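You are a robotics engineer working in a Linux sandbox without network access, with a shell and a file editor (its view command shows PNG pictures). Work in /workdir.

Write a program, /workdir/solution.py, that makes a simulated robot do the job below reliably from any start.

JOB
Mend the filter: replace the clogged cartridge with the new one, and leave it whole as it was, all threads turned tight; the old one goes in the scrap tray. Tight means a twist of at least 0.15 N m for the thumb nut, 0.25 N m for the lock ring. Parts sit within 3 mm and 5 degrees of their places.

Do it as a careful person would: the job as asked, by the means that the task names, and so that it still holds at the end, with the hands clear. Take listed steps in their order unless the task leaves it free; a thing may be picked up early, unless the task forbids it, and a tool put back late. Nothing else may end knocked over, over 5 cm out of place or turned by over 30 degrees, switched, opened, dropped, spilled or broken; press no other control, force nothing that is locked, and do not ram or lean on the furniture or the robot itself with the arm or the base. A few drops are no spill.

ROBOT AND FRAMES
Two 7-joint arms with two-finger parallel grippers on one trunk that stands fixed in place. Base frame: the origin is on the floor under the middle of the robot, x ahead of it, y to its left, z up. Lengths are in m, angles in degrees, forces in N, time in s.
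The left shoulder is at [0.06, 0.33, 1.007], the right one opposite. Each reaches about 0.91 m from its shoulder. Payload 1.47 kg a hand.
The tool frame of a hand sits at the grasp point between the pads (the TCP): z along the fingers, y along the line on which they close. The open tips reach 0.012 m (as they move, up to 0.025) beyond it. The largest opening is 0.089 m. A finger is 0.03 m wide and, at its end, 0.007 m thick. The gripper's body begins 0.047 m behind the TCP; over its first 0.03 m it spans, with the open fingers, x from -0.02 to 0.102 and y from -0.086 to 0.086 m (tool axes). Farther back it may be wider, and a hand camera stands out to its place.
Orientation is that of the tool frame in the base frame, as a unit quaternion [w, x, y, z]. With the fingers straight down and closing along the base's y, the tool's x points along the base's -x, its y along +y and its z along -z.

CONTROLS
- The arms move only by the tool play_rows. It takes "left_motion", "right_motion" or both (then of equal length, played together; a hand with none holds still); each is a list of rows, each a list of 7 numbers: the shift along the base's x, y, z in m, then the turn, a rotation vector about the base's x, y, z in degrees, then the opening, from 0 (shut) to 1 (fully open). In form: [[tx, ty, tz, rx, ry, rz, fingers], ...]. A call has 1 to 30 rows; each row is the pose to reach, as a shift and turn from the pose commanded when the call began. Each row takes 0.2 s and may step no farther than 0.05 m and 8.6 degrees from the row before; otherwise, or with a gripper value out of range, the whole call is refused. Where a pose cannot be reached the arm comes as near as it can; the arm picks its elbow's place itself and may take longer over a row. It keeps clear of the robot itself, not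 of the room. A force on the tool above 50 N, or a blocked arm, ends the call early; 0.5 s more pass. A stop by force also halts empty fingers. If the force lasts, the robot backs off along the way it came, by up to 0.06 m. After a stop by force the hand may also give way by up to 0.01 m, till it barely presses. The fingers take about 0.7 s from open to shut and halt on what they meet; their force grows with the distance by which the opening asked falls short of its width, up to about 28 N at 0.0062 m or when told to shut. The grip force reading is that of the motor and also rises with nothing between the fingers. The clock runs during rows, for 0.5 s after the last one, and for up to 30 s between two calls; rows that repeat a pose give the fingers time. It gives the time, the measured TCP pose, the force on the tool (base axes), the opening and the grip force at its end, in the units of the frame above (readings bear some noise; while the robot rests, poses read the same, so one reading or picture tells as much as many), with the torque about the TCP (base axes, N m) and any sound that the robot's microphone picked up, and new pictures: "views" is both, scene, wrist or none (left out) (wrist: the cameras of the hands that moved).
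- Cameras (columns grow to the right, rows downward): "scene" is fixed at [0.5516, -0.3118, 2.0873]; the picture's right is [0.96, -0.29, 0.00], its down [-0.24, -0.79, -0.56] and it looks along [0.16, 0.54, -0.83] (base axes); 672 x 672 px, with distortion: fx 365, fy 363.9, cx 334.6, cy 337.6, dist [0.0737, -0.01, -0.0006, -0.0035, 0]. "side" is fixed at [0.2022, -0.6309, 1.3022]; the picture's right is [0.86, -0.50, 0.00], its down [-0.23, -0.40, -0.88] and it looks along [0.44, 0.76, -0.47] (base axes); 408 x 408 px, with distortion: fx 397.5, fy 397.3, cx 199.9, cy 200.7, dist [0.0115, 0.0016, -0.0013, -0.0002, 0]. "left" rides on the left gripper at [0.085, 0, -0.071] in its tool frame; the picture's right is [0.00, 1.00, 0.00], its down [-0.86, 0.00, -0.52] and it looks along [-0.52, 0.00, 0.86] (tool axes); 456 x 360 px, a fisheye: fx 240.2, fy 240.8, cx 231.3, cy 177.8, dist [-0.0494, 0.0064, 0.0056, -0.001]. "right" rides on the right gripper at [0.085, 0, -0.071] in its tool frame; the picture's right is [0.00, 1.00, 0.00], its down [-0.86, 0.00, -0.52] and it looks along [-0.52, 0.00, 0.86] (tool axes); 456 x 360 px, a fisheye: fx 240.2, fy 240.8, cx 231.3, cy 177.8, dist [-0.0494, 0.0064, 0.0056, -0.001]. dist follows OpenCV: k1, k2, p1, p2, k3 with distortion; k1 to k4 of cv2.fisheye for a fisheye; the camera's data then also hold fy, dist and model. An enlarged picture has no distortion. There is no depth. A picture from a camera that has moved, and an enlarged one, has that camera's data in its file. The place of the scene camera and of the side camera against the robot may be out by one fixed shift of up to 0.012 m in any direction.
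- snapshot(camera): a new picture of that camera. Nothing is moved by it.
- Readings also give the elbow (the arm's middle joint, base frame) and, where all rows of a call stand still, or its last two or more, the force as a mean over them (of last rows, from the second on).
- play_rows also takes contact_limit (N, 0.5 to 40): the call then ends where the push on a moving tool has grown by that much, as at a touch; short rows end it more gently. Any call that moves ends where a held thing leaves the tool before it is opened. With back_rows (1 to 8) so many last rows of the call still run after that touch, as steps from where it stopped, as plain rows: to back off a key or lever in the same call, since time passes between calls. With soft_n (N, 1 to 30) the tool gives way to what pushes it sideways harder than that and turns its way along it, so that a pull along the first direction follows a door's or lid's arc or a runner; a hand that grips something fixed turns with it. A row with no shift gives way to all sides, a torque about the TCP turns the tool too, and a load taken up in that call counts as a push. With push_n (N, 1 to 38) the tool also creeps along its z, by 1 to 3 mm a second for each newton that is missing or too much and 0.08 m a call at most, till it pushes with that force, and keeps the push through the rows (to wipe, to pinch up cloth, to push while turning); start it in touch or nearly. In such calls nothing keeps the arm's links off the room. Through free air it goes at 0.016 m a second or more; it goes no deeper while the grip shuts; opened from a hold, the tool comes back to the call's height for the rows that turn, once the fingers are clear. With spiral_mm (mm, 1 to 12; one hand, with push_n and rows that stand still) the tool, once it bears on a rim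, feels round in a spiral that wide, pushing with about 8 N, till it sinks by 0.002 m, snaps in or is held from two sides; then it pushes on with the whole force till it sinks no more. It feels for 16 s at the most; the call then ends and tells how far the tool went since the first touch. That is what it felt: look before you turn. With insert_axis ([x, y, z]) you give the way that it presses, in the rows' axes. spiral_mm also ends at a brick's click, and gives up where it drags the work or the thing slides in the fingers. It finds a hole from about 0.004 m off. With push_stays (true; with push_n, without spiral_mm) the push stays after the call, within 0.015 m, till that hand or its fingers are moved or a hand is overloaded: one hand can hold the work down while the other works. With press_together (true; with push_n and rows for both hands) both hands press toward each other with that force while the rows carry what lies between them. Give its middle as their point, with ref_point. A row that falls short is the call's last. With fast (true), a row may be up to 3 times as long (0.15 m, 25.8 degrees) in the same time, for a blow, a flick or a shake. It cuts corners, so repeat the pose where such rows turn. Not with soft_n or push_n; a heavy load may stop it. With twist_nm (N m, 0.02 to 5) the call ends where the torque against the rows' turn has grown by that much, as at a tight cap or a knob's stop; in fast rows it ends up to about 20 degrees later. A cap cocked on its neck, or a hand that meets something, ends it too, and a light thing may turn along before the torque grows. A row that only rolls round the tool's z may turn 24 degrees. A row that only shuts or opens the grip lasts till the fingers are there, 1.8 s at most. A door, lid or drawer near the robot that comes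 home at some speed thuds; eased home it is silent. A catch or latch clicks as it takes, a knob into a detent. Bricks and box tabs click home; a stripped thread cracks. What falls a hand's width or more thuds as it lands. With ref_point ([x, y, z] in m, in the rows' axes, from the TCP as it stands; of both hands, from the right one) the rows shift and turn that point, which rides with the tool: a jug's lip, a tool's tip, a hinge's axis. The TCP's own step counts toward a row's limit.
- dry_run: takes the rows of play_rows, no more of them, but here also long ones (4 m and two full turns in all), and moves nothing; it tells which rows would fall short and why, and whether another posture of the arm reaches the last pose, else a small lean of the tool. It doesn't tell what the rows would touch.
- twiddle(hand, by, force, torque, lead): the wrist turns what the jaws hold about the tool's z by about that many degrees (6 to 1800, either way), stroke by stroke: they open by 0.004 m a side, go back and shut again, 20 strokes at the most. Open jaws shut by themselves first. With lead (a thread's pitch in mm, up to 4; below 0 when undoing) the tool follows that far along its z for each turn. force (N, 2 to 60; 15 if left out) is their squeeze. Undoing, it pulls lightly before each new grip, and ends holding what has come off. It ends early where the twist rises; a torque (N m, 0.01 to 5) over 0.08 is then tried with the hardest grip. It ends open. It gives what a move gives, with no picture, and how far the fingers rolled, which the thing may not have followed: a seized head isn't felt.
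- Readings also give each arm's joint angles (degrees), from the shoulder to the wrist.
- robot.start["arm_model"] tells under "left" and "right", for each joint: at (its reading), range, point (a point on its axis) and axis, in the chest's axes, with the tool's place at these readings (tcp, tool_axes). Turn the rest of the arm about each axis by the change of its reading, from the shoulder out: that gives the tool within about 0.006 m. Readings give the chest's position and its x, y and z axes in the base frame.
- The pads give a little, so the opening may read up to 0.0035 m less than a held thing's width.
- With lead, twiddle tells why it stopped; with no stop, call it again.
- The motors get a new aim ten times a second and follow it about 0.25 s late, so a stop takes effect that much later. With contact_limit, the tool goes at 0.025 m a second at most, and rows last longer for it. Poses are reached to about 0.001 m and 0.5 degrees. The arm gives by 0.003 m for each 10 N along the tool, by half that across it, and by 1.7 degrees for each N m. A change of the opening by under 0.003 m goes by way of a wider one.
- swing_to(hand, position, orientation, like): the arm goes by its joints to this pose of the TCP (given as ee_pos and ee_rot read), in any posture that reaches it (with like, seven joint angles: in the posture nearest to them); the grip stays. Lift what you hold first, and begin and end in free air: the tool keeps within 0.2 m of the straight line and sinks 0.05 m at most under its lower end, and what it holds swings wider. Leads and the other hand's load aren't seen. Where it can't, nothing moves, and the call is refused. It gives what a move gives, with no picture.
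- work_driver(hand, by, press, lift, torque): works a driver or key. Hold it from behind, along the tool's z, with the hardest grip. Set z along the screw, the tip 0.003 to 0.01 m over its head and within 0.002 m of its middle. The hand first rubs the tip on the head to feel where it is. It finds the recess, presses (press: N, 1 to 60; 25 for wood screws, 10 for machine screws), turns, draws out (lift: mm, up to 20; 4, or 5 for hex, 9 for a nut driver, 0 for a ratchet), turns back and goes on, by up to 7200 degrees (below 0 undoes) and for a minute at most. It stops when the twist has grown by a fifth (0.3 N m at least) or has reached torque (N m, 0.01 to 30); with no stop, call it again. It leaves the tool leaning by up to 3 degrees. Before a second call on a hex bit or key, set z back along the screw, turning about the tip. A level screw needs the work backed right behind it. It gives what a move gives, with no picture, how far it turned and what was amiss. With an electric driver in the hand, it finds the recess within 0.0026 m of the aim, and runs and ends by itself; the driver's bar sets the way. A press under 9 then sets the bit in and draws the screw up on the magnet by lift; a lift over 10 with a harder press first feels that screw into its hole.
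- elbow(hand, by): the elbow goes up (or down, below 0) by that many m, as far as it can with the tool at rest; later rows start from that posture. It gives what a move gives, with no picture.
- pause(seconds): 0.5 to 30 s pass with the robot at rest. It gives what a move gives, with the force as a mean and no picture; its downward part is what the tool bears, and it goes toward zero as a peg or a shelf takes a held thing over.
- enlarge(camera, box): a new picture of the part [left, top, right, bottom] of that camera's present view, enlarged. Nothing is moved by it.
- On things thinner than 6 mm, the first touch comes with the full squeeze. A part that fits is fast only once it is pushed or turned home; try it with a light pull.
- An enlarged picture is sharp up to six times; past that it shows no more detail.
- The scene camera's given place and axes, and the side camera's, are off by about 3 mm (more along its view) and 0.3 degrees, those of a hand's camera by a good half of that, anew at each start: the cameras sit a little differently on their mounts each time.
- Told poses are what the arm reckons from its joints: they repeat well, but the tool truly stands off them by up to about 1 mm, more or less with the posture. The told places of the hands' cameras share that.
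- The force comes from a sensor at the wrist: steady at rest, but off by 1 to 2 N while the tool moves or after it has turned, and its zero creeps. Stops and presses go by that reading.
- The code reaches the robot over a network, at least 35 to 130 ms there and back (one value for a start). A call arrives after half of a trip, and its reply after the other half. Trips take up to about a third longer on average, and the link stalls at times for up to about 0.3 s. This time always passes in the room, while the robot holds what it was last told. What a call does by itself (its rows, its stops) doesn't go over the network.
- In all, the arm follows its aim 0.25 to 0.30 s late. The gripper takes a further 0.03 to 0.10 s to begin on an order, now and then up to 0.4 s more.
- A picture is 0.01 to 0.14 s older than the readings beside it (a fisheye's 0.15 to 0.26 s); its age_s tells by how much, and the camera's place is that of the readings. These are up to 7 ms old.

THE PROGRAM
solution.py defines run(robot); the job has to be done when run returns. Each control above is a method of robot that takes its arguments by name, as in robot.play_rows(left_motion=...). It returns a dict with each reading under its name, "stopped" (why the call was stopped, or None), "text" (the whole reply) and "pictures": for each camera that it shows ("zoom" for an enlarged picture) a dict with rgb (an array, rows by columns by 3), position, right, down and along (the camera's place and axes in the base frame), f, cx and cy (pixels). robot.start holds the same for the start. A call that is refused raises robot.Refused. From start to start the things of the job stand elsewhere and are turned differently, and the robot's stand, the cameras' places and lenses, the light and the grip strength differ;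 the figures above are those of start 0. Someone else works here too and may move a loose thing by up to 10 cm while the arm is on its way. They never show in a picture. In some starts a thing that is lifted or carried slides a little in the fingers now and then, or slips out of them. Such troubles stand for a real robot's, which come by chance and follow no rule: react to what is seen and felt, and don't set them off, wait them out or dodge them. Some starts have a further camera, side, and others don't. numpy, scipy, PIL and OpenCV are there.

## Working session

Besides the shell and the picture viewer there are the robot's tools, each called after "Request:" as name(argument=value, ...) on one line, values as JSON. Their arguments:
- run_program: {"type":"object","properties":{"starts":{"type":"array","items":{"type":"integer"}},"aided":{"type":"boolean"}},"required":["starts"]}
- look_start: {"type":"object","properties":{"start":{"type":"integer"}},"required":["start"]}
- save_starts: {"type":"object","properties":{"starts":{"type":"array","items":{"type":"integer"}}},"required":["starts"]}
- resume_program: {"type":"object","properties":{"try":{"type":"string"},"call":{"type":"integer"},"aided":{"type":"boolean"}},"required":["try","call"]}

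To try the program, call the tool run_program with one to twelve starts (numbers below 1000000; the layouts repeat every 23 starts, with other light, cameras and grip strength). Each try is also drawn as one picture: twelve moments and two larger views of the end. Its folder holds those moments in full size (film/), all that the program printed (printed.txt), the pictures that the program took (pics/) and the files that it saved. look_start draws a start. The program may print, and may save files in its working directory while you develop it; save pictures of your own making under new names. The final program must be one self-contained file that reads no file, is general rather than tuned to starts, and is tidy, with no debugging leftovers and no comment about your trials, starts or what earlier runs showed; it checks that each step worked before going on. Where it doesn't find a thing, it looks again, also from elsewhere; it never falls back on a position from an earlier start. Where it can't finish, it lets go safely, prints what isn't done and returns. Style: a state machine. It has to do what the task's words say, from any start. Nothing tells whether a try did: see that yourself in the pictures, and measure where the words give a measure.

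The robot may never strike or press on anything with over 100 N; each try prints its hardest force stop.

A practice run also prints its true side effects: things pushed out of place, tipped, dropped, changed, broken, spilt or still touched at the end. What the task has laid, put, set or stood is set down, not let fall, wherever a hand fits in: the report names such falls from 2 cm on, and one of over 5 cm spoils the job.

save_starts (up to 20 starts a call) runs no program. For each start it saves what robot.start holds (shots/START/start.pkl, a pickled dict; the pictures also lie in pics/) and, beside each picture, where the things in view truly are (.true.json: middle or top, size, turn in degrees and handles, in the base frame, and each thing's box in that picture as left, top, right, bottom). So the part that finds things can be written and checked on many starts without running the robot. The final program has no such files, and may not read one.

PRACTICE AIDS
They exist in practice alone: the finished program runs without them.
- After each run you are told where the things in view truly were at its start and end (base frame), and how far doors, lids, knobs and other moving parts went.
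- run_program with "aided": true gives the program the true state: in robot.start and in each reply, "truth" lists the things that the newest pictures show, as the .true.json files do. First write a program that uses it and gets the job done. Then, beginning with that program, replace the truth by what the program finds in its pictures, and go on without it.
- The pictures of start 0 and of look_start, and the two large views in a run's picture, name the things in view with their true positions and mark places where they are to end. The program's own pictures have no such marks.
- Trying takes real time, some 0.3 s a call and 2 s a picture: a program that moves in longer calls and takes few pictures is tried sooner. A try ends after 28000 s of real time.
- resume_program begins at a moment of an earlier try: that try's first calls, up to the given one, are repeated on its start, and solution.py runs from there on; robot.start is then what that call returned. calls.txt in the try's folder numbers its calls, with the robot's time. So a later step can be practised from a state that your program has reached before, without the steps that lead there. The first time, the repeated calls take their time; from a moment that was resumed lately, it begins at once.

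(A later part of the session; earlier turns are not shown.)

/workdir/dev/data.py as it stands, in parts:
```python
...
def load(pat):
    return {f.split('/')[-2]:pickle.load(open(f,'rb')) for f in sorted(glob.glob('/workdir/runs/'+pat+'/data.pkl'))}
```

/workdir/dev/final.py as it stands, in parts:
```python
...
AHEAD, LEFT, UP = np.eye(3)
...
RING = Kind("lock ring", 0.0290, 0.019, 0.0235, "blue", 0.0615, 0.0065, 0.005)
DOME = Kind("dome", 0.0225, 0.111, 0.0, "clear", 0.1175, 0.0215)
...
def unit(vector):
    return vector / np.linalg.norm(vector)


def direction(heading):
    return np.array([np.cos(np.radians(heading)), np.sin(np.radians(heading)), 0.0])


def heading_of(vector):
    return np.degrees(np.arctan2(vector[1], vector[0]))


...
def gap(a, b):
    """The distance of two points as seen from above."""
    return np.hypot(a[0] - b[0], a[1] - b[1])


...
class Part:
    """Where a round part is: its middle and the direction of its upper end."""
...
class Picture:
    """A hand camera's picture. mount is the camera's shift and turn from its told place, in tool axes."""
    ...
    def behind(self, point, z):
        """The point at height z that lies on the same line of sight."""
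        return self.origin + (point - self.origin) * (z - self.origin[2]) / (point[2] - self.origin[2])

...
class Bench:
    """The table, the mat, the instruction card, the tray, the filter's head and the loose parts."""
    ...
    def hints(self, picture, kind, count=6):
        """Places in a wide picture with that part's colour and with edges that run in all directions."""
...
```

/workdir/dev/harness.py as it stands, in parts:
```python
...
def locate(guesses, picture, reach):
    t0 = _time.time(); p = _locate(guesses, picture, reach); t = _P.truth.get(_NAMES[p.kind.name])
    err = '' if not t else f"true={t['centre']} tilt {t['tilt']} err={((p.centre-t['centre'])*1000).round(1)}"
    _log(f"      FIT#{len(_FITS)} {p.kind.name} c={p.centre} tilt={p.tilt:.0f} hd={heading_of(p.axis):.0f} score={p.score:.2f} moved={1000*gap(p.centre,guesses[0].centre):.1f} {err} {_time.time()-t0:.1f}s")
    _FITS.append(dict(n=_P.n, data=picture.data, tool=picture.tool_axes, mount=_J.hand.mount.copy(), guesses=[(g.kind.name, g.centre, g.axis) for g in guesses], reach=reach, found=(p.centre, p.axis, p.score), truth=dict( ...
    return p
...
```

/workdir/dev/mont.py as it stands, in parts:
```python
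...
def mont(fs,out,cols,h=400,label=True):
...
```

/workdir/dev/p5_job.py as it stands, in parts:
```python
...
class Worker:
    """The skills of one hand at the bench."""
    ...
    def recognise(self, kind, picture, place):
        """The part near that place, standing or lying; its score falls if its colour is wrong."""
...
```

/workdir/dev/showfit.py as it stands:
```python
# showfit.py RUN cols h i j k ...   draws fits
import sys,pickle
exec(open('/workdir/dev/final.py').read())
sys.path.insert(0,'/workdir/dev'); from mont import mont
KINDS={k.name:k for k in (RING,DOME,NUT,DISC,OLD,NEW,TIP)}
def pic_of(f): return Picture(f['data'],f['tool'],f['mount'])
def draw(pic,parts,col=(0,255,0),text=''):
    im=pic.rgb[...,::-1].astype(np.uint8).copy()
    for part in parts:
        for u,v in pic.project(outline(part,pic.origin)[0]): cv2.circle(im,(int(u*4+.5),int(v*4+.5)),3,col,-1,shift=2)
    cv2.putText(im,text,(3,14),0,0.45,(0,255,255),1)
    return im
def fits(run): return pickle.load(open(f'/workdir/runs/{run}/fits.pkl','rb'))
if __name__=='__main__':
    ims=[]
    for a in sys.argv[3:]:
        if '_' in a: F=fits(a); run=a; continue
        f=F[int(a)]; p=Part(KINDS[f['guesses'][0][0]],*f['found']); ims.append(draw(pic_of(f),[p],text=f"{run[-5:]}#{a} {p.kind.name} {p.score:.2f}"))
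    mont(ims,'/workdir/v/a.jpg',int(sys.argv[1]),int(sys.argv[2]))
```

Request:
run_program(starts=[1,2,4,5,6,7,8,9,10,11,12,14], aided=true)

```text
start 1: the program ran to its end; ended at 188 s after 106 calls; force stops 0; side effects: none; picture: runs/016_start1/film.png
truly, at the start (base frame, m): filter head middle [0.651, 0.323, 0.829], turned -87.0 degrees; new cartridge middle [0.655, 0.164, 0.785], turned -111.0 degrees; end disc middle [0.651, 0.323, 0.893], turned -87.0 degrees; filter dome middle [0.651, 0.323, 0.866], turned -87.0 degrees; thumb nut middle [0.651, 0.323, 0.904], turned -87.0 degrees; lock ring middle [0.651, 0.323, 0.81], turned -87.0 degrees; clogged cartridge middle [0.651, 0.323, 0.852], turned -87.0 degrees; filter scrap top [0.647, -0.049, 0.753], turned -93.0 degrees; filter board middle [0.66, 0.191, 0.744], turned -93.0 degrees
truly, at the end (base frame, m): filter head middle [0.652, 0.323, 0.829], turned -87.0 degrees; new cartridge middle [0.655, 0.164, 0.785], turned -111.0 degrees; end disc middle [0.652, 0.323, 0.893], turned -87.0 degrees; filter dome middle [0.652, 0.323, 0.866], turned -85.0 degrees; thumb nut middle [0.652, 0.323, 0.904], turned -87.0 degrees; lock ring middle [0.652, 0.323, 0.815], turned -13.0 degrees; clogged cartridge middle [0.652, 0.323, 0.852], turned -87.0 degrees; filter scrap top [0.647, -0.049, 0.753], turned -93.0 degrees; filter board middle [0.66, 0.191, 0.744], turned -93.0 degrees; filter leaflet middle [0.982, 0.3, 0.873], turned -94.0 degrees; scrap tray middle [0.647, -0.049, 0.764], turned -93.0 degrees
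injected ('park_dome', 'move', 'lift', 1, 0.8272175549762137)
PARK_DOME: the dome slipped out
{'filter dome': {'centre': [0.652, 0.323, 0.866], 'yaw': -85.0, 'tilt': 0}, 'lock ring': {'centre': [0.652, 0.323, 0.815], 'yaw': -13.0, 'tilt': 0}}
visits {} real 379

start 2: the program ran to its end; ended at 182 s after 102 calls; force stops 0; side effects: none; picture: runs/016_start2/film.png
truly, at the start (base frame, m): filter head middle [0.721, 0.27, 0.829], turned -90.0 degrees; new cartridge middle [0.669, 0.421, 0.785], turned 98.0 degrees; end disc middle [0.721, 0.27, 0.893], turned -90.0 degrees; filter dome middle [0.721, 0.27, 0.866], turned -90.0 degrees; thumb nut middle [0.721, 0.27, 0.904], turned -90.0 degrees; lock ring middle [0.721, 0.27, 0.81], turned -90.0 degrees; clogged cartridge middle [0.721, 0.27, 0.852], turned -90.0 degrees; filter scrap top [0.757, -0.013, 0.753], turned -87.0 degrees
truly, at the end (base frame, m): filter head middle [0.723, 0.272, 0.829], turned -89.0 degrees; new cartridge middle [0.669, 0.421, 0.785], turned 98.0 degrees; end disc middle [0.723, 0.272, 0.893], turned -89.0 degrees; filter dome middle [0.723, 0.272, 0.866], turned -88.0 degrees; thumb nut middle [0.723, 0.272, 0.904], turned -89.0 degrees; lock ring middle [0.723, 0.272, 0.815], turned -5.0 degrees; clogged cartridge middle [0.723, 0.272, 0.852], turned -89.0 degrees; filter scrap top [0.757, -0.012, 0.753], turned -87.0 degrees; filter board middle [0.746, 0.227, 0.744], turned -87.0 degrees; scrap tray middle [0.757, -0.012, 0.764], turned -87.0 degrees; filter leaflet middle [1.042, 0.152, 0.873], turned -91.0 degrees
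injected ('park_dome', 'move', 'lift', 1, 0.8238316229982767)
PARK_DOME: the dome slipped out
{'filter dome': {'centre': [0.723, 0.272, 0.866], 'yaw': -88.0, 'tilt': 0}, 'lock ring': {'centre': [0.723, 0.272, 0.815], 'yaw': -5.0, 'tilt': 0}}
visits {} real 386

start 4: the program ran to its end; ended at 177 s after 102 calls; force stops 0; side effects: none; picture: runs/016_start4/film.png
truly, at the start (base frame, m): filter head middle [0.701, 0.115, 0.829], turned -100.0 degrees; new cartridge middle [0.665, 0.37, 0.785], turned -143.0 degrees; end disc middle [0.701, 0.115, 0.893], turned -100.0 degrees; filter dome middle [0.701, 0.115, 0.866], turned -100.0 degrees; thumb nut middle [0.701, 0.115, 0.904], turned -100.0 degrees; lock ring middle [0.701, 0.115, 0.81], turned -100.0 degrees; clogged cartridge middle [0.701, 0.115, 0.852], turned -100.0 degrees; filter scrap top [0.666, -0.169, 0.753], turned -95.0 degrees
truly, at the end (base frame, m): filter head middle [0.702, 0.116, 0.829], turned -99.0 degrees; new cartridge middle [0.666, 0.37, 0.785], turned -143.0 degrees; end disc middle [0.702, 0.116, 0.893], turned -99.0 degrees; filter dome middle [0.702, 0.115, 0.866], turned -96.0 degrees; thumb nut middle [0.702, 0.116, 0.904], turned -99.0 degrees; lock ring middle [0.702, 0.116, 0.815], turned -17.0 degrees; clogged cartridge middle [0.702, 0.116, 0.852], turned -99.0 degrees; filter scrap top [0.666, -0.169, 0.753], turned -95.0 degrees; filter board middle [0.685, 0.07, 0.744], turned -95.0 degrees; filter leaflet middle [0.989, 0.019, 0.873], turned -92.0 degrees; scrap tray middle [0.666, -0.169, 0.764], turned -95.0 degrees
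injected ('park_dome', 'move', 'lift', 1, 0.6434628702713888)
PARK_DOME: the dome slipped out
{'filter dome': {'centre': [0.702, 0.115, 0.866], 'yaw': -96.0, 'tilt': 0}, 'lock ring': {'centre': [0.702, 0.116, 0.815], 'yaw': -17.0, 'tilt': 0}}
visits {} real 363

start 5: the program ran to its end; ended at 196 s after 117 calls; force stops 0; side effects: none; picture: runs/016_start5/film.png
truly, at the start (base frame, m): filter head middle [0.702, 0.219, 0.829], turned -87.0 degrees; new cartridge middle [0.671, 0.366, 0.785], turned 106.0 degrees; end disc middle [0.702, 0.219, 0.893], turned -87.0 degrees; filter dome middle [0.702, 0.219, 0.866], turned -87.0 degrees; thumb nut middle [0.702, 0.219, 0.904], turned -87.0 degrees; lock ring middle [0.702, 0.219, 0.81], turned -87.0 degrees; clogged cartridge middle [0.702, 0.219, 0.852], turned -87.0 degrees; filter scrap top [0.722, -0.082, 0.753], turned -84.0 degrees; scrap tray middle [0.722, -0.082, 0.764], turned -84.0 degrees
truly, at the end (base frame, m): filter head middle [0.702, 0.219, 0.829], turned -87.0 degrees; new cartridge middle [0.671, 0.366, 0.785], turned 106.0 degrees; end disc middle [0.702, 0.219, 0.893], turned -87.0 degrees; filter dome middle [0.702, 0.218, 0.866], turned -87.0 degrees; thumb nut middle [0.702, 0.219, 0.904], turned -87.0 degrees; lock ring middle [0.702, 0.219, 0.815], turned -17.0 degrees; clogged cartridge middle [0.702, 0.219, 0.852], turned -87.0 degrees; filter scrap top [0.723, -0.082, 0.753], turned -84.0 degrees; filter board middle [0.697, 0.157, 0.744], turned -84.0 degrees; filter leaflet middle [0.989, 0.169, 0.873], turned -87.0 degrees; scrap tray middle [0.723, -0.082, 0.764], turned -84.0 degrees
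CALIBRATE: the views of the rod do not agree
injected ('park_dome', 'move', 'lift', 1, 0.5101089490973986)
PARK_DOME: the dome slipped out
{'filter dome': {'centre': [0.702, 0.218, 0.866], 'yaw': -87.0, 'tilt': 0}, 'lock ring': {'centre': [0.702, 0.219, 0.815], 'yaw': -17.0, 'tilt': 0}}
visits {'CALIBRATE': 2} real 434

start 6: the program ran to its end; ended at 200 s after 109 calls; force stops 0; side effects: none; picture: runs/016_start6/film.png
truly, at the start (base frame, m): filter head middle [0.645, 0.184, 0.829], turned -61.0 degrees; new cartridge middle [0.609, 0.337, 0.785], turned 170.0 degrees; end disc middle [0.645, 0.184, 0.893], turned -61.0 degrees; filter dome middle [0.645, 0.184, 0.866], turned -61.0 degrees; thumb nut middle [0.645, 0.184, 0.904], turned -61.0 degrees; lock ring middle [0.645, 0.184, 0.81], turned -61.0 degrees; clogged cartridge middle [0.645, 0.184, 0.852], turned -61.0 degrees; filter scrap top [0.694, -0.104, 0.753], turned -84.0 degrees
truly, at the end (base frame, m): filter head middle [0.646, 0.183, 0.829], turned -61.0 degrees; new cartridge middle [0.609, 0.337, 0.785], turned 170.0 degrees; end disc middle [0.646, 0.183, 0.893], turned -61.0 degrees; filter dome middle [0.575, 0.06, 0.804], turned -78.0 degrees; thumb nut middle [0.646, 0.183, 0.904], turned -61.0 degrees; lock ring middle [0.575, 0.059, 0.758], turned -2.0 degrees; clogged cartridge middle [0.646, 0.183, 0.852], turned -61.0 degrees; filter scrap top [0.694, -0.105, 0.753], turned -84.0 degrees; filter board middle [0.668, 0.134, 0.744], turned -84.0 degrees; scrap tray middle [0.694, -0.105, 0.764], turned -84.0 degrees; filter leaflet middle [0.969, 0.141, 0.873], turned -89.0 degrees
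injected ('park_dome', 'move', 'set_down', 1, 0.7153620466447786)
PARK_DOME: the dome slipped out
{'filter dome': {'centre': [0.575, 0.06, 0.804], 'yaw': -78.0, 'tilt': 0}, 'lock ring': {'centre': [0.575, 0.059, 0.758], 'yaw': -2.0, 'tilt': 0}}
visits {} real 395

start 7: the program ran to its end; ended at 198 s after 105 calls; force stops 0; side effects: none; picture: runs/016_start7/film.png
truly, at the start (base frame, m): filter head middle [0.682, 0.116, 0.829], turned -113.0 degrees; new cartridge middle [0.824, 0.217, 0.785], turned -139.0 degrees; end disc middle [0.682, 0.116, 0.893], turned -113.0 degrees; filter dome middle [0.682, 0.116, 0.866], turned -113.0 degrees; thumb nut middle [0.682, 0.116, 0.904], turned -113.0 degrees; lock ring middle [0.682, 0.116, 0.81], turned -113.0 degrees; clogged cartridge middle [0.682, 0.116, 0.852], turned -113.0 degrees; filter scrap top [0.723, -0.16, 0.753], turned -86.0 degrees
truly, at the end (base frame, m): filter head middle [0.682, 0.116, 0.829], turned -113.0 degrees; new cartridge middle [0.824, 0.217, 0.785], turned -139.0 degrees; end disc middle [0.682, 0.116, 0.893], turned -113.0 degrees; filter dome middle [0.684, 0.273, 0.804], turned -106.0 degrees; thumb nut middle [0.682, 0.116, 0.904], turned -113.0 degrees; lock ring middle [0.684, 0.273, 0.758], turned -23.0 degrees; clogged cartridge middle [0.682, 0.116, 0.852], turned -113.0 degrees; filter scrap top [0.724, -0.16, 0.753], turned -86.0 degrees; filter board middle [0.708, 0.079, 0.744], turned -86.0 degrees; filter leaflet middle [0.991, 0.13, 0.873], turned -92.0 degrees; scrap tray middle [0.724, -0.16, 0.764], turned -86.0 degrees
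injected ('park_dome', 'move', 'set_down', 1, 0.6572644039861002)
PARK_DOME: the dome slipped out
{'filter dome': {'centre': [0.684, 0.273, 0.804], 'yaw': -106.0, 'tilt': 0}, 'lock ring': {'centre': [0.684, 0.273, 0.758], 'yaw': -23.0, 'tilt': 0}}
visits {} real 400

start 8: the program ran to its end; ended at 182 s after 102 calls; force stops 0; side effects: none; picture: runs/016_start8/film.png
truly, at the start (base frame, m): filter head middle [0.667, 0.122, 0.829], turned -88.0 degrees; new cartridge middle [0.721, 0.459, 0.785], turned -6.0 degrees; end disc middle [0.667, 0.122, 0.893], turned -88.0 degrees; filter dome middle [0.667, 0.122, 0.866], turned -88.0 degrees; thumb nut middle [0.667, 0.122, 0.904], turned -88.0 degrees; lock ring middle [0.667, 0.122, 0.81], turned -88.0 degrees; clogged cartridge middle [0.667, 0.122, 0.852], turned -88.0 degrees; filter scrap top [0.681, -0.078, 0.753], turned -96.0 degrees
truly, at the end (base frame, m): filter head middle [0.668, 0.123, 0.829], turned -88.0 degrees; new cartridge middle [0.721, 0.459, 0.785], turned -6.0 degrees; end disc middle [0.668, 0.123, 0.893], turned -88.0 degrees; filter dome middle [0.668, 0.123, 0.866], turned -83.0 degrees; thumb nut middle [0.668, 0.123, 0.904], turned -88.0 degrees; lock ring middle [0.668, 0.123, 0.815], turned -17.0 degrees; clogged cartridge middle [0.668, 0.123, 0.852], turned -88.0 degrees; filter scrap top [0.682, -0.078, 0.753], turned -96.0 degrees; filter board middle [0.709, 0.16, 0.744], turned -96.0 degrees; scrap tray middle [0.682, -0.078, 0.764], turned -96.0 degrees; filter leaflet middle [0.99, 0.18, 0.873], turned -90.0 degrees
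injected ('park_dome', 'move', 'lift', 1, 0.55199706647102)
PARK_DOME: the dome slipped out
{'filter dome': {'centre': [0.668, 0.123, 0.866], 'yaw': -83.0, 'tilt': 0}, 'lock ring': {'centre': [0.668, 0.123, 0.815], 'yaw': -17.0, 'tilt': 0}}
visits {} real 381

start 9: the program ran to its end; ended at 173 s after 102 calls; force stops 0; side effects: none; picture: runs/016_start9/film.png
truly, at the start (base frame, m): filter head middle [0.705, 0.248, 0.829], turned -106.0 degrees; new cartridge middle [0.598, 0.39, 0.785], turned -157.0 degrees; end disc middle [0.705, 0.248, 0.893], turned -106.0 degrees; filter dome middle [0.705, 0.248, 0.866], turned -106.0 degrees; thumb nut middle [0.705, 0.248, 0.904], turned -106.0 degrees; lock ring middle [0.705, 0.248, 0.81], turned -106.0 degrees; clogged cartridge middle [0.705, 0.248, 0.852], turned -106.0 degrees; filter scrap top [0.683, 0.036, 0.753], turned -89.0 degrees; scrap tray middle [0.683, 0.036, 0.764], turned -89.0 degrees
truly, at the end (base frame, m): filter head middle [0.706, 0.249, 0.829], turned -106.0 degrees; new cartridge middle [0.598, 0.39, 0.785], turned -157.0 degrees; end disc middle [0.706, 0.249, 0.893], turned -106.0 degrees; filter dome middle [0.706, 0.248, 0.866], turned -110.0 degrees; thumb nut middle [0.706, 0.249, 0.904], turned -106.0 degrees; lock ring middle [0.706, 0.249, 0.815], turned -85.0 degrees; clogged cartridge middle [0.706, 0.249, 0.852], turned -106.0 degrees; filter scrap top [0.684, 0.036, 0.753], turned -89.0 degrees; filter board middle [0.678, 0.276, 0.744], turned -89.0 degrees; filter leaflet middle [0.956, 0.262, 0.873], turned -92.0 degrees; scrap tray middle [0.684, 0.036, 0.764], turned -89.0 degrees
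injected ('park_dome', 'move', 'set_down', 1, 0.2108108061803221)
PARK_DOME: the dome slipped out
{'filter dome': {'centre': [0.706, 0.248, 0.866], 'yaw': -110.0, 'tilt': 0}, 'lock ring': {'centre': [0.706, 0.249, 0.815], 'yaw': -85.0, 'tilt': 0}}
visits {} real 373

start 10: the program ran to its end; ended at 182 s after 104 calls; force stops 0; side effects: none; picture: runs/016_start10/film.png
truly, at the start (base frame, m): filter head middle [0.724, 0.284, 0.829], turned -114.0 degrees; new cartridge middle [0.69, 0.444, 0.785], turned 100.0 degrees; end disc middle [0.724, 0.284, 0.893], turned -114.0 degrees; filter dome middle [0.724, 0.284, 0.866], turned -114.0 degrees; thumb nut middle [0.724, 0.284, 0.904], turned -114.0 degrees; lock ring middle [0.724, 0.284, 0.81], turned -114.0 degrees; clogged cartridge middle [0.724, 0.284, 0.852], turned -114.0 degrees; filter scrap top [0.689, -0.044, 0.753], turned -94.0 degrees
truly, at the end (base frame, m): filter head middle [0.725, 0.284, 0.829], turned -114.0 degrees; new cartridge middle [0.69, 0.444, 0.785], turned 100.0 degrees; end disc middle [0.725, 0.284, 0.893], turned -114.0 degrees; filter dome middle [0.654, 0.107, 0.774], turned 142.0 degrees; thumb nut middle [0.725, 0.284, 0.904], turned -114.0 degrees; lock ring middle [0.672, 0.152, 0.778], turned -22.0 degrees; clogged cartridge middle [0.725, 0.284, 0.852], turned -114.0 degrees; filter scrap top [0.689, -0.045, 0.753], turned -94.0 degrees; filter board middle [0.707, 0.195, 0.744], turned -94.0 degrees; scrap tray middle [0.689, -0.045, 0.764], turned -94.0 degrees; filter leaflet middle [0.989, 0.263, 0.873], turned -93.0 degrees
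injected ('park_dome', 'move', 'set_down', 1, 0.44200820048153555)
PARK_DOME: the dome slipped out
{'filter dome': {'centre': [0.654, 0.107, 0.774], 'yaw': 142.0, 'tilt': 94}, 'lock ring': {'centre': [0.672, 0.152, 0.778], 'yaw': -22.0, 'tilt': 90}}
visits {} real 374

start 11: the program ran to its end; ended at 189 s after 104 calls; force stops 0; side effects: none; picture: runs/016_start11/film.png
truly, at the start (base frame, m): filter head middle [0.671, 0.224, 0.829], turned -113.0 degrees; new cartridge middle [0.706, 0.029, 0.785], turned -53.0 degrees; end disc middle [0.671, 0.224, 0.893], turned -113.0 degrees; filter dome middle [0.671, 0.224, 0.866], turned -113.0 degrees; thumb nut middle [0.671, 0.224, 0.904], turned -113.0 degrees; lock ring middle [0.671, 0.224, 0.81], turned -113.0 degrees; clogged cartridge middle [0.671, 0.224, 0.852], turned -113.0 degrees; filter scrap top [0.664, -0.12, 0.753], turned -95.0 degrees; scrap tray middle [0.664, -0.12, 0.764], turned -95.0 degrees
truly, at the end (base frame, m): filter head middle [0.672, 0.224, 0.829], turned -113.0 degrees; new cartridge middle [0.706, 0.029, 0.785], turned -53.0 degrees; end disc middle [0.672, 0.224, 0.893], turned -113.0 degrees; filter dome middle [0.669, 0.394, 0.775], turned 156.0 degrees; thumb nut middle [0.672, 0.224, 0.904], turned -113.0 degrees; lock ring middle [0.668, 0.364, 0.779], turned 8.0 degrees; clogged cartridge middle [0.672, 0.224, 0.852], turned -113.0 degrees; filter scrap top [0.664, -0.12, 0.753], turned -95.0 degrees; filter board middle [0.687, 0.119, 0.744], turned -95.0 degrees
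injected ('park_dome', 'move', 'set_down', 1, 0.33535689106317745)
PARK_DOME: the dome slipped out
{'filter dome': {'centre': [0.669, 0.394, 0.775], 'yaw': 156.0, 'tilt': 95}, 'lock ring': {'centre': [0.668, 0.364, 0.779], 'yaw': 8.0, 'tilt': 105}}
visits {} real 410

start 12: the program ran to its end; ended at 187 s after 104 calls; force stops 0; side effects: filter bowl on the floor; filter collar on the floor; picture: runs/016_start12/film.png
truly, at the start (base frame, m): filter head middle [0.65, 0.168, 0.829], turned -126.0 degrees; new cartridge middle [0.716, 0.502, 0.785], turned -134.0 degrees; end disc middle [0.65, 0.168, 0.893], turned -126.0 degrees; filter dome middle [0.65, 0.168, 0.866], turned -126.0 degrees; thumb nut middle [0.65, 0.168, 0.904], turned -126.0 degrees; lock ring middle [0.65, 0.168, 0.81], turned -126.0 degrees; clogged cartridge middle [0.65, 0.168, 0.852], turned -126.0 degrees; filter scrap top [0.666, -0.04, 0.753], turned -92.0 degrees; scrap tray middle [0.666, -0.04, 0.764], turned -92.0 degrees
truly, at the end (base frame, m): filter head middle [0.65, 0.168, 0.829], turned -126.0 degrees; new cartridge middle [0.716, 0.502, 0.785], turned -134.0 degrees; end disc middle [0.65, 0.168, 0.893], turned -126.0 degrees; filter dome middle [0.233, 0.189, 0.026], turned -89.0 degrees; thumb nut middle [0.65, 0.168, 0.904], turned -126.0 degrees; lock ring middle [0.193, 0.185, 0.029], turned -84.0 degrees; clogged cartridge middle [0.65, 0.168, 0.852], turned -126.0 degrees; filter scrap top [0.666, -0.041, 0.753], turned -92.0 degrees
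injected ('park_dome', 'move', 'set_down', 1, 0.32805536842929195)
PARK_DOME: the dome slipped out
{'filter dome': {'centre': [0.233, 0.189, 0.026], 'yaw': -89.0, 'tilt': 94}, 'lock ring': {'centre': [0.193, 0.185, 0.029], 'yaw': -84.0, 'tilt': 90}}
visits {} real 418

start 14: the program ran to its end; ended at 179 s after 102 calls; force stops 0; side effects: none; picture: runs/016_start14/film.png
truly, at the start (base frame, m): filter head middle [0.667, 0.203, 0.829], turned -82.0 degrees; new cartridge middle [0.704, 0.448, 0.785], turned 42.0 degrees; end disc middle [0.667, 0.203, 0.893], turned -82.0 degrees; filter dome middle [0.667, 0.203, 0.866], turned -82.0 degrees; thumb nut middle [0.667, 0.203, 0.904], turned -82.0 degrees; lock ring middle [0.667, 0.203, 0.81], turned -82.0 degrees; clogged cartridge middle [0.667, 0.203, 0.852], turned -82.0 degrees; filter scrap top [0.647, -0.108, 0.753], turned -93.0 degrees; scrap tray middle [0.647, -0.108, 0.764], turned -93.0 degrees
truly, at the end (base frame, m): filter head middle [0.668, 0.204, 0.829], turned -82.0 degrees; new cartridge middle [0.704, 0.448, 0.785], turned 42.0 degrees; end disc middle [0.668, 0.204, 0.893], turned -82.0 degrees; filter dome middle [0.668, 0.204, 0.866], turned -83.0 degrees; thumb nut middle [0.668, 0.204, 0.904], turned -82.0 degrees; lock ring middle [0.668, 0.204, 0.815], turned -2.0 degrees; clogged cartridge middle [0.668, 0.204, 0.852], turned -82.0 degrees; filter scrap top [0.647, -0.108, 0.753], turned -93.0 degrees; filter board middle [0.66, 0.132, 0.744], turned -93.0 degrees; filter leaflet middle [0.969, 0.176, 0.873], turned -79.0 degrees; scrap tray middle [0.647, -0.108, 0.764], turned -93.0 degrees
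injected ('park_dome', 'move', 'lift', 1, 0.7616002510968667)
PARK_DOME: the dome slipped out
{'filter dome': {'centre': [0.668, 0.204, 0.866], 'yaw': -83.0, 'tilt': 0}, 'lock ring': {'centre': [0.668, 0.204, 0.815], 'yaw': -2.0, 'tilt': 0}}
visits {} real 394
```

```bash
cd /workdir; python3 - <<'E'
import sys; sys.path.insert(0,'dev')
from showfit import *
ims=[]
for s in (10,11):
    D=pickle.load(open(f'runs/016_start{s}/drop.pkl','rb'))['D']
    print([d['tag'] for d in D])
    for d in D[:6]:
        ims.append(draw(Picture(d['data'],d['tool'],d['mount']),[],text=d['tag']))
mont(ims,'v/a.jpg',4,400)
print(D[0]['truth']['filter dome'],D[0]['truth']['lock ring'])
E
grep -h 'FIT#\|MOUNT\|!!!' runs/016_start5/log.txt | sed -n '3,21p' | cut -c1-150 | grep -v nut
```

```text
['over', 'zoom filter dome', 'zoom lock ring', 'near filter dome', 'near filter dome', 'near lock ring', 'near lock ring']
['over', 'zoom filter dome', 'zoom lock ring', 'near filter dome', 'near filter dome', 'near lock ring', 'near lock ring']
{'name': 'filter dome', 'centre': [0.669, 0.394, 0.775], 'size': [0.051, 0.05, 0.111], 'yaw': 156.0, 'tilt': 95, 'foot_top_z': [0.741, 0.809]} {'name': 'lock ring', 'centre': [0.668, 0.364, 0.779], 'size': [0.059, 0.059, 0.019], 'yaw': 8.0, 'tilt': 105, 'foot_top_z': [0.737, 0.821]}
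      FIT#3 rod's tip c=[0.7029 0.2192 0.9098] tilt=0 hd=0 score=0.99 moved=0.1 true=[0.702, 0.219, 0.829] tilt 0 err=[ 0.9  0.2 80.8] 0.0s
      FIT#5 rod's tip c=[0.7005 0.2202 0.9098] tilt=0 hd=0 score=0.98 moved=0.4 true=[0.702, 0.219, 0.829] tilt 0 err=[-1.5  1.2 80.8] 0.0s
      FIT#7 rod's tip c=[0.7021 0.2187 0.9098] tilt=0 hd=0 score=0.98 moved=0.3 true=[0.702, 0.219, 0.829] tilt 0 err=[ 0.1 -0.3 80.8] 0.0s
      FIT#9 rod's tip c=[0.7031 0.2184 0.9098] tilt=0 hd=0 score=0.98 moved=0.1 true=[0.702, 0.219, 0.829] tilt 0 err=[ 1.1 -0.6 80.8] 0.1s
!!!!! calibrate Setback the views of the rod do not agree
      FIT#11 rod's tip c=[0.7031 0.2193 0.9098] tilt=0 hd=0 score=0.99 moved=0.0 true=[0.702, 0.219, 0.829] tilt 0 err=[ 1.1  0.3 80.8] 0.0s
      FIT#13 rod's tip c=[0.7003 0.2197 0.9098] tilt=0 hd=0 score=0.98 moved=0.4 true=[0.702, 0.219, 0.829] tilt 0 err=[-1.7  0.7 80.8] 0.0s
      FIT#15 rod's tip c=[0.7012 0.2172 0.9098] tilt=0 hd=0 score=0.98 moved=0.3 true=[0.702, 0.219, 0.829] tilt 0 err=[-0.8 -1.8 80.8] 0.0s
      FIT#17 rod's tip c=[0.7033 0.2191 0.9098] tilt=0 hd=0 score=0.98 moved=0.1 true=[0.702, 0.219, 0.829] tilt 0 err=[ 1.3  0.1 80.8] 0.1s
      MOUNT [ 1.0866  0.8108 -3.2217] [-0.0187 -0.0638  0.0209] axis [0.7015 0.2187 0.    ] res []
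      FIT#18 rod's tip c=[0.7019 0.2189 0.9098] tilt=0 hd=0 score=0.97 moved=0.5 true=[0.702, 0.219, 0.829] tilt 0 err=[-0.1 -0.1 80.8] 0.1s
```

View /workdir/v/a.jpg

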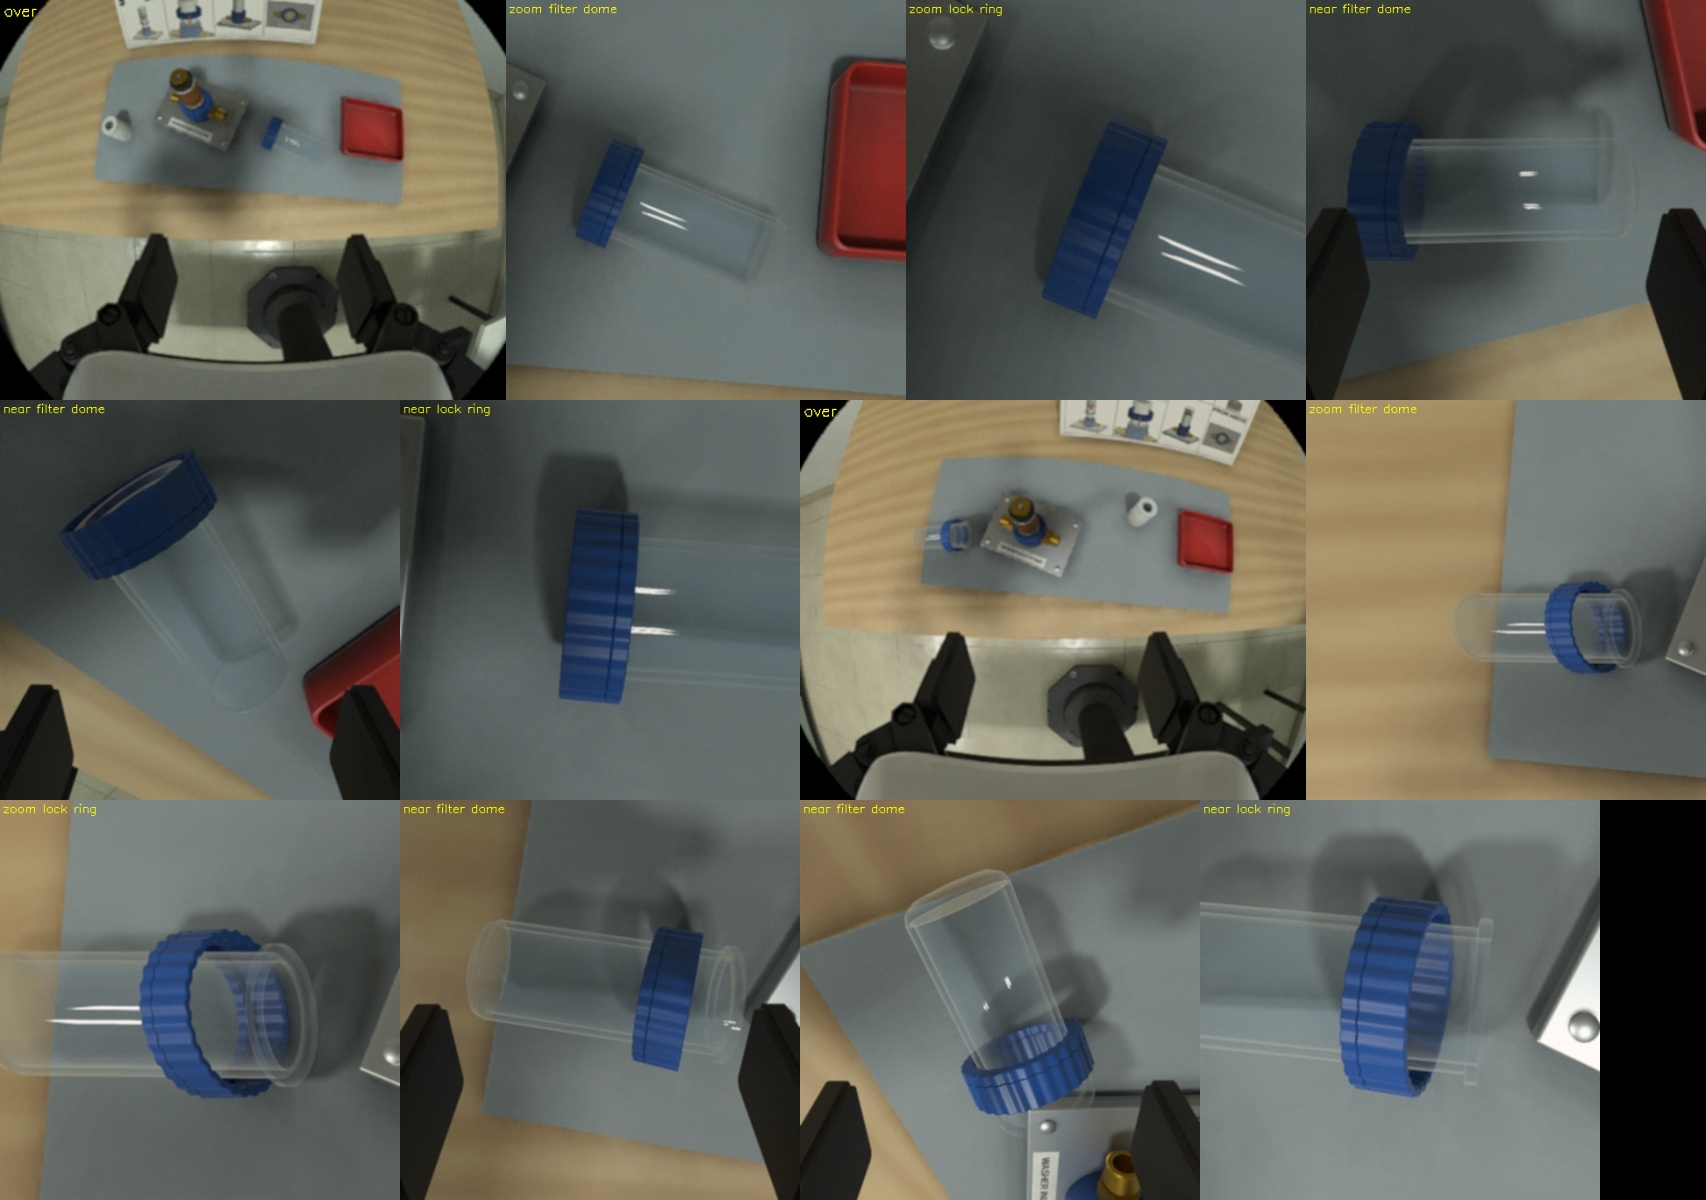

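```bash
cd /workdir; cat > dev/t6.py <<'E'
import sys; sys.path.insert(0,'/workdir/dev')
from showfit import *
import time
from types import SimpleNamespace as NS
np.set_printoptions(precision=1,suppress=True)
def dome_in(ring, picture):
    axes = [unit(direction(heading_of(ring.axis) + swivel) - 0.07 * UP) for half in (0, 180) for swivel in half + np.arange(-12, 13, 4)]
    return locate([Part(DOME, ring.centre + along * axis, axis) for axis in axes for along in np.arange(0.004, 0.054, 0.004)], picture, 0.003)
ims=[]
for s in (10,11,6,7):
    P=pickle.load(open(f'/workdir/runs/016_start{s}/drop.pkl','rb')); D=P['D']
    pics=[Picture(d['data'],d['tool'],d['mount']) for d in D]
    B=Bench(pics[0]); vars(B).update(P['bench']); T=D[0]['truth']; rc=np.array(T['lock ring']['centre']); dc=np.array(T['filter dome']['centre'])
    H=list(B.hints(pics[0],RING)); print(s,'hints',[int(1000*gap(pics[0].behind(h,rc[2]),rc)) for h in H])
    w=Worker(None,B); ring=w.recognise(RING,pics[1],H[0]); print(' ring',1000*(ring.centre-rc),round(ring.tilt),round(ring.score,2))
    parts=[ring]
    if ring.tilt>20:
        t=time.time(); dome=dome_in(ring,pics[1]); print(' dome',1000*(dome.centre-dc),round(dome.tilt),round(heading_of(dome.axis)),round(heading_of(dc-rc)),round(dome.score,2),round(time.time()-t,1)); parts.append(dome)
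        ims.append(draw(pics[1],parts))
        for p in pics[3:6]:
            f=locate([dome],p,0.015); print('   near',1000*(f.centre-dc),round(f.tilt),round(heading_of(f.axis)),round(f.score,2)); ims.append(draw(p,[f]))
mont(ims,'/workdir/v/a.jpg',4,380)
E
python3 dev/t6.py
```

```text
10 hints [6, 43, 40, 166, 53, 107]
 ring [ 2.7  4.  -1.3] 88 0.33
 dome [ 3.6  4.1 -1.3] 93 -111 -112 0.53 0.2
   near [3.  6.7 0.5] 93 -111 0.65
   near [1.3 4.  0.2] 92 -110 0.49
   near [ 1.4  4.9 -1.1] 91 -112 0.45
11 hints [15, 37, 53, 61, 33, 57]
 ring [  0.7 -10.6  -0.9] 90 0.15
 dome [-2.8 -1.8  1.9] 94 89 88 0.57 0.3
   near [-0.2 -8.2  1.6] 95 89 0.62
   near [-0.2 -8.4  1.4] 94 89 0.64
   near [-0.4  3.6  1.1] 95 89 0.54
6 hints [15, 46, 61, 34, 166, 48]
 ring [ 1.4  1.1 -0.4] 0 0.47
7 hints [11, 50, 40, 117, 54, 43]
 ring [ 8.9 -9.6 19.7] 90 0.22
 dome [ 13.4 -29.1 -27.7] 93 -68 0 0.18 0.3
   near [ 21.2 -33.2 -26.3] 92 -68 0.21
   near [ 19.1 -30.8 -28.6] 92 -69 0.2
   near [ 18.7 -30.5 -28.8] 90 -69 0.23
```

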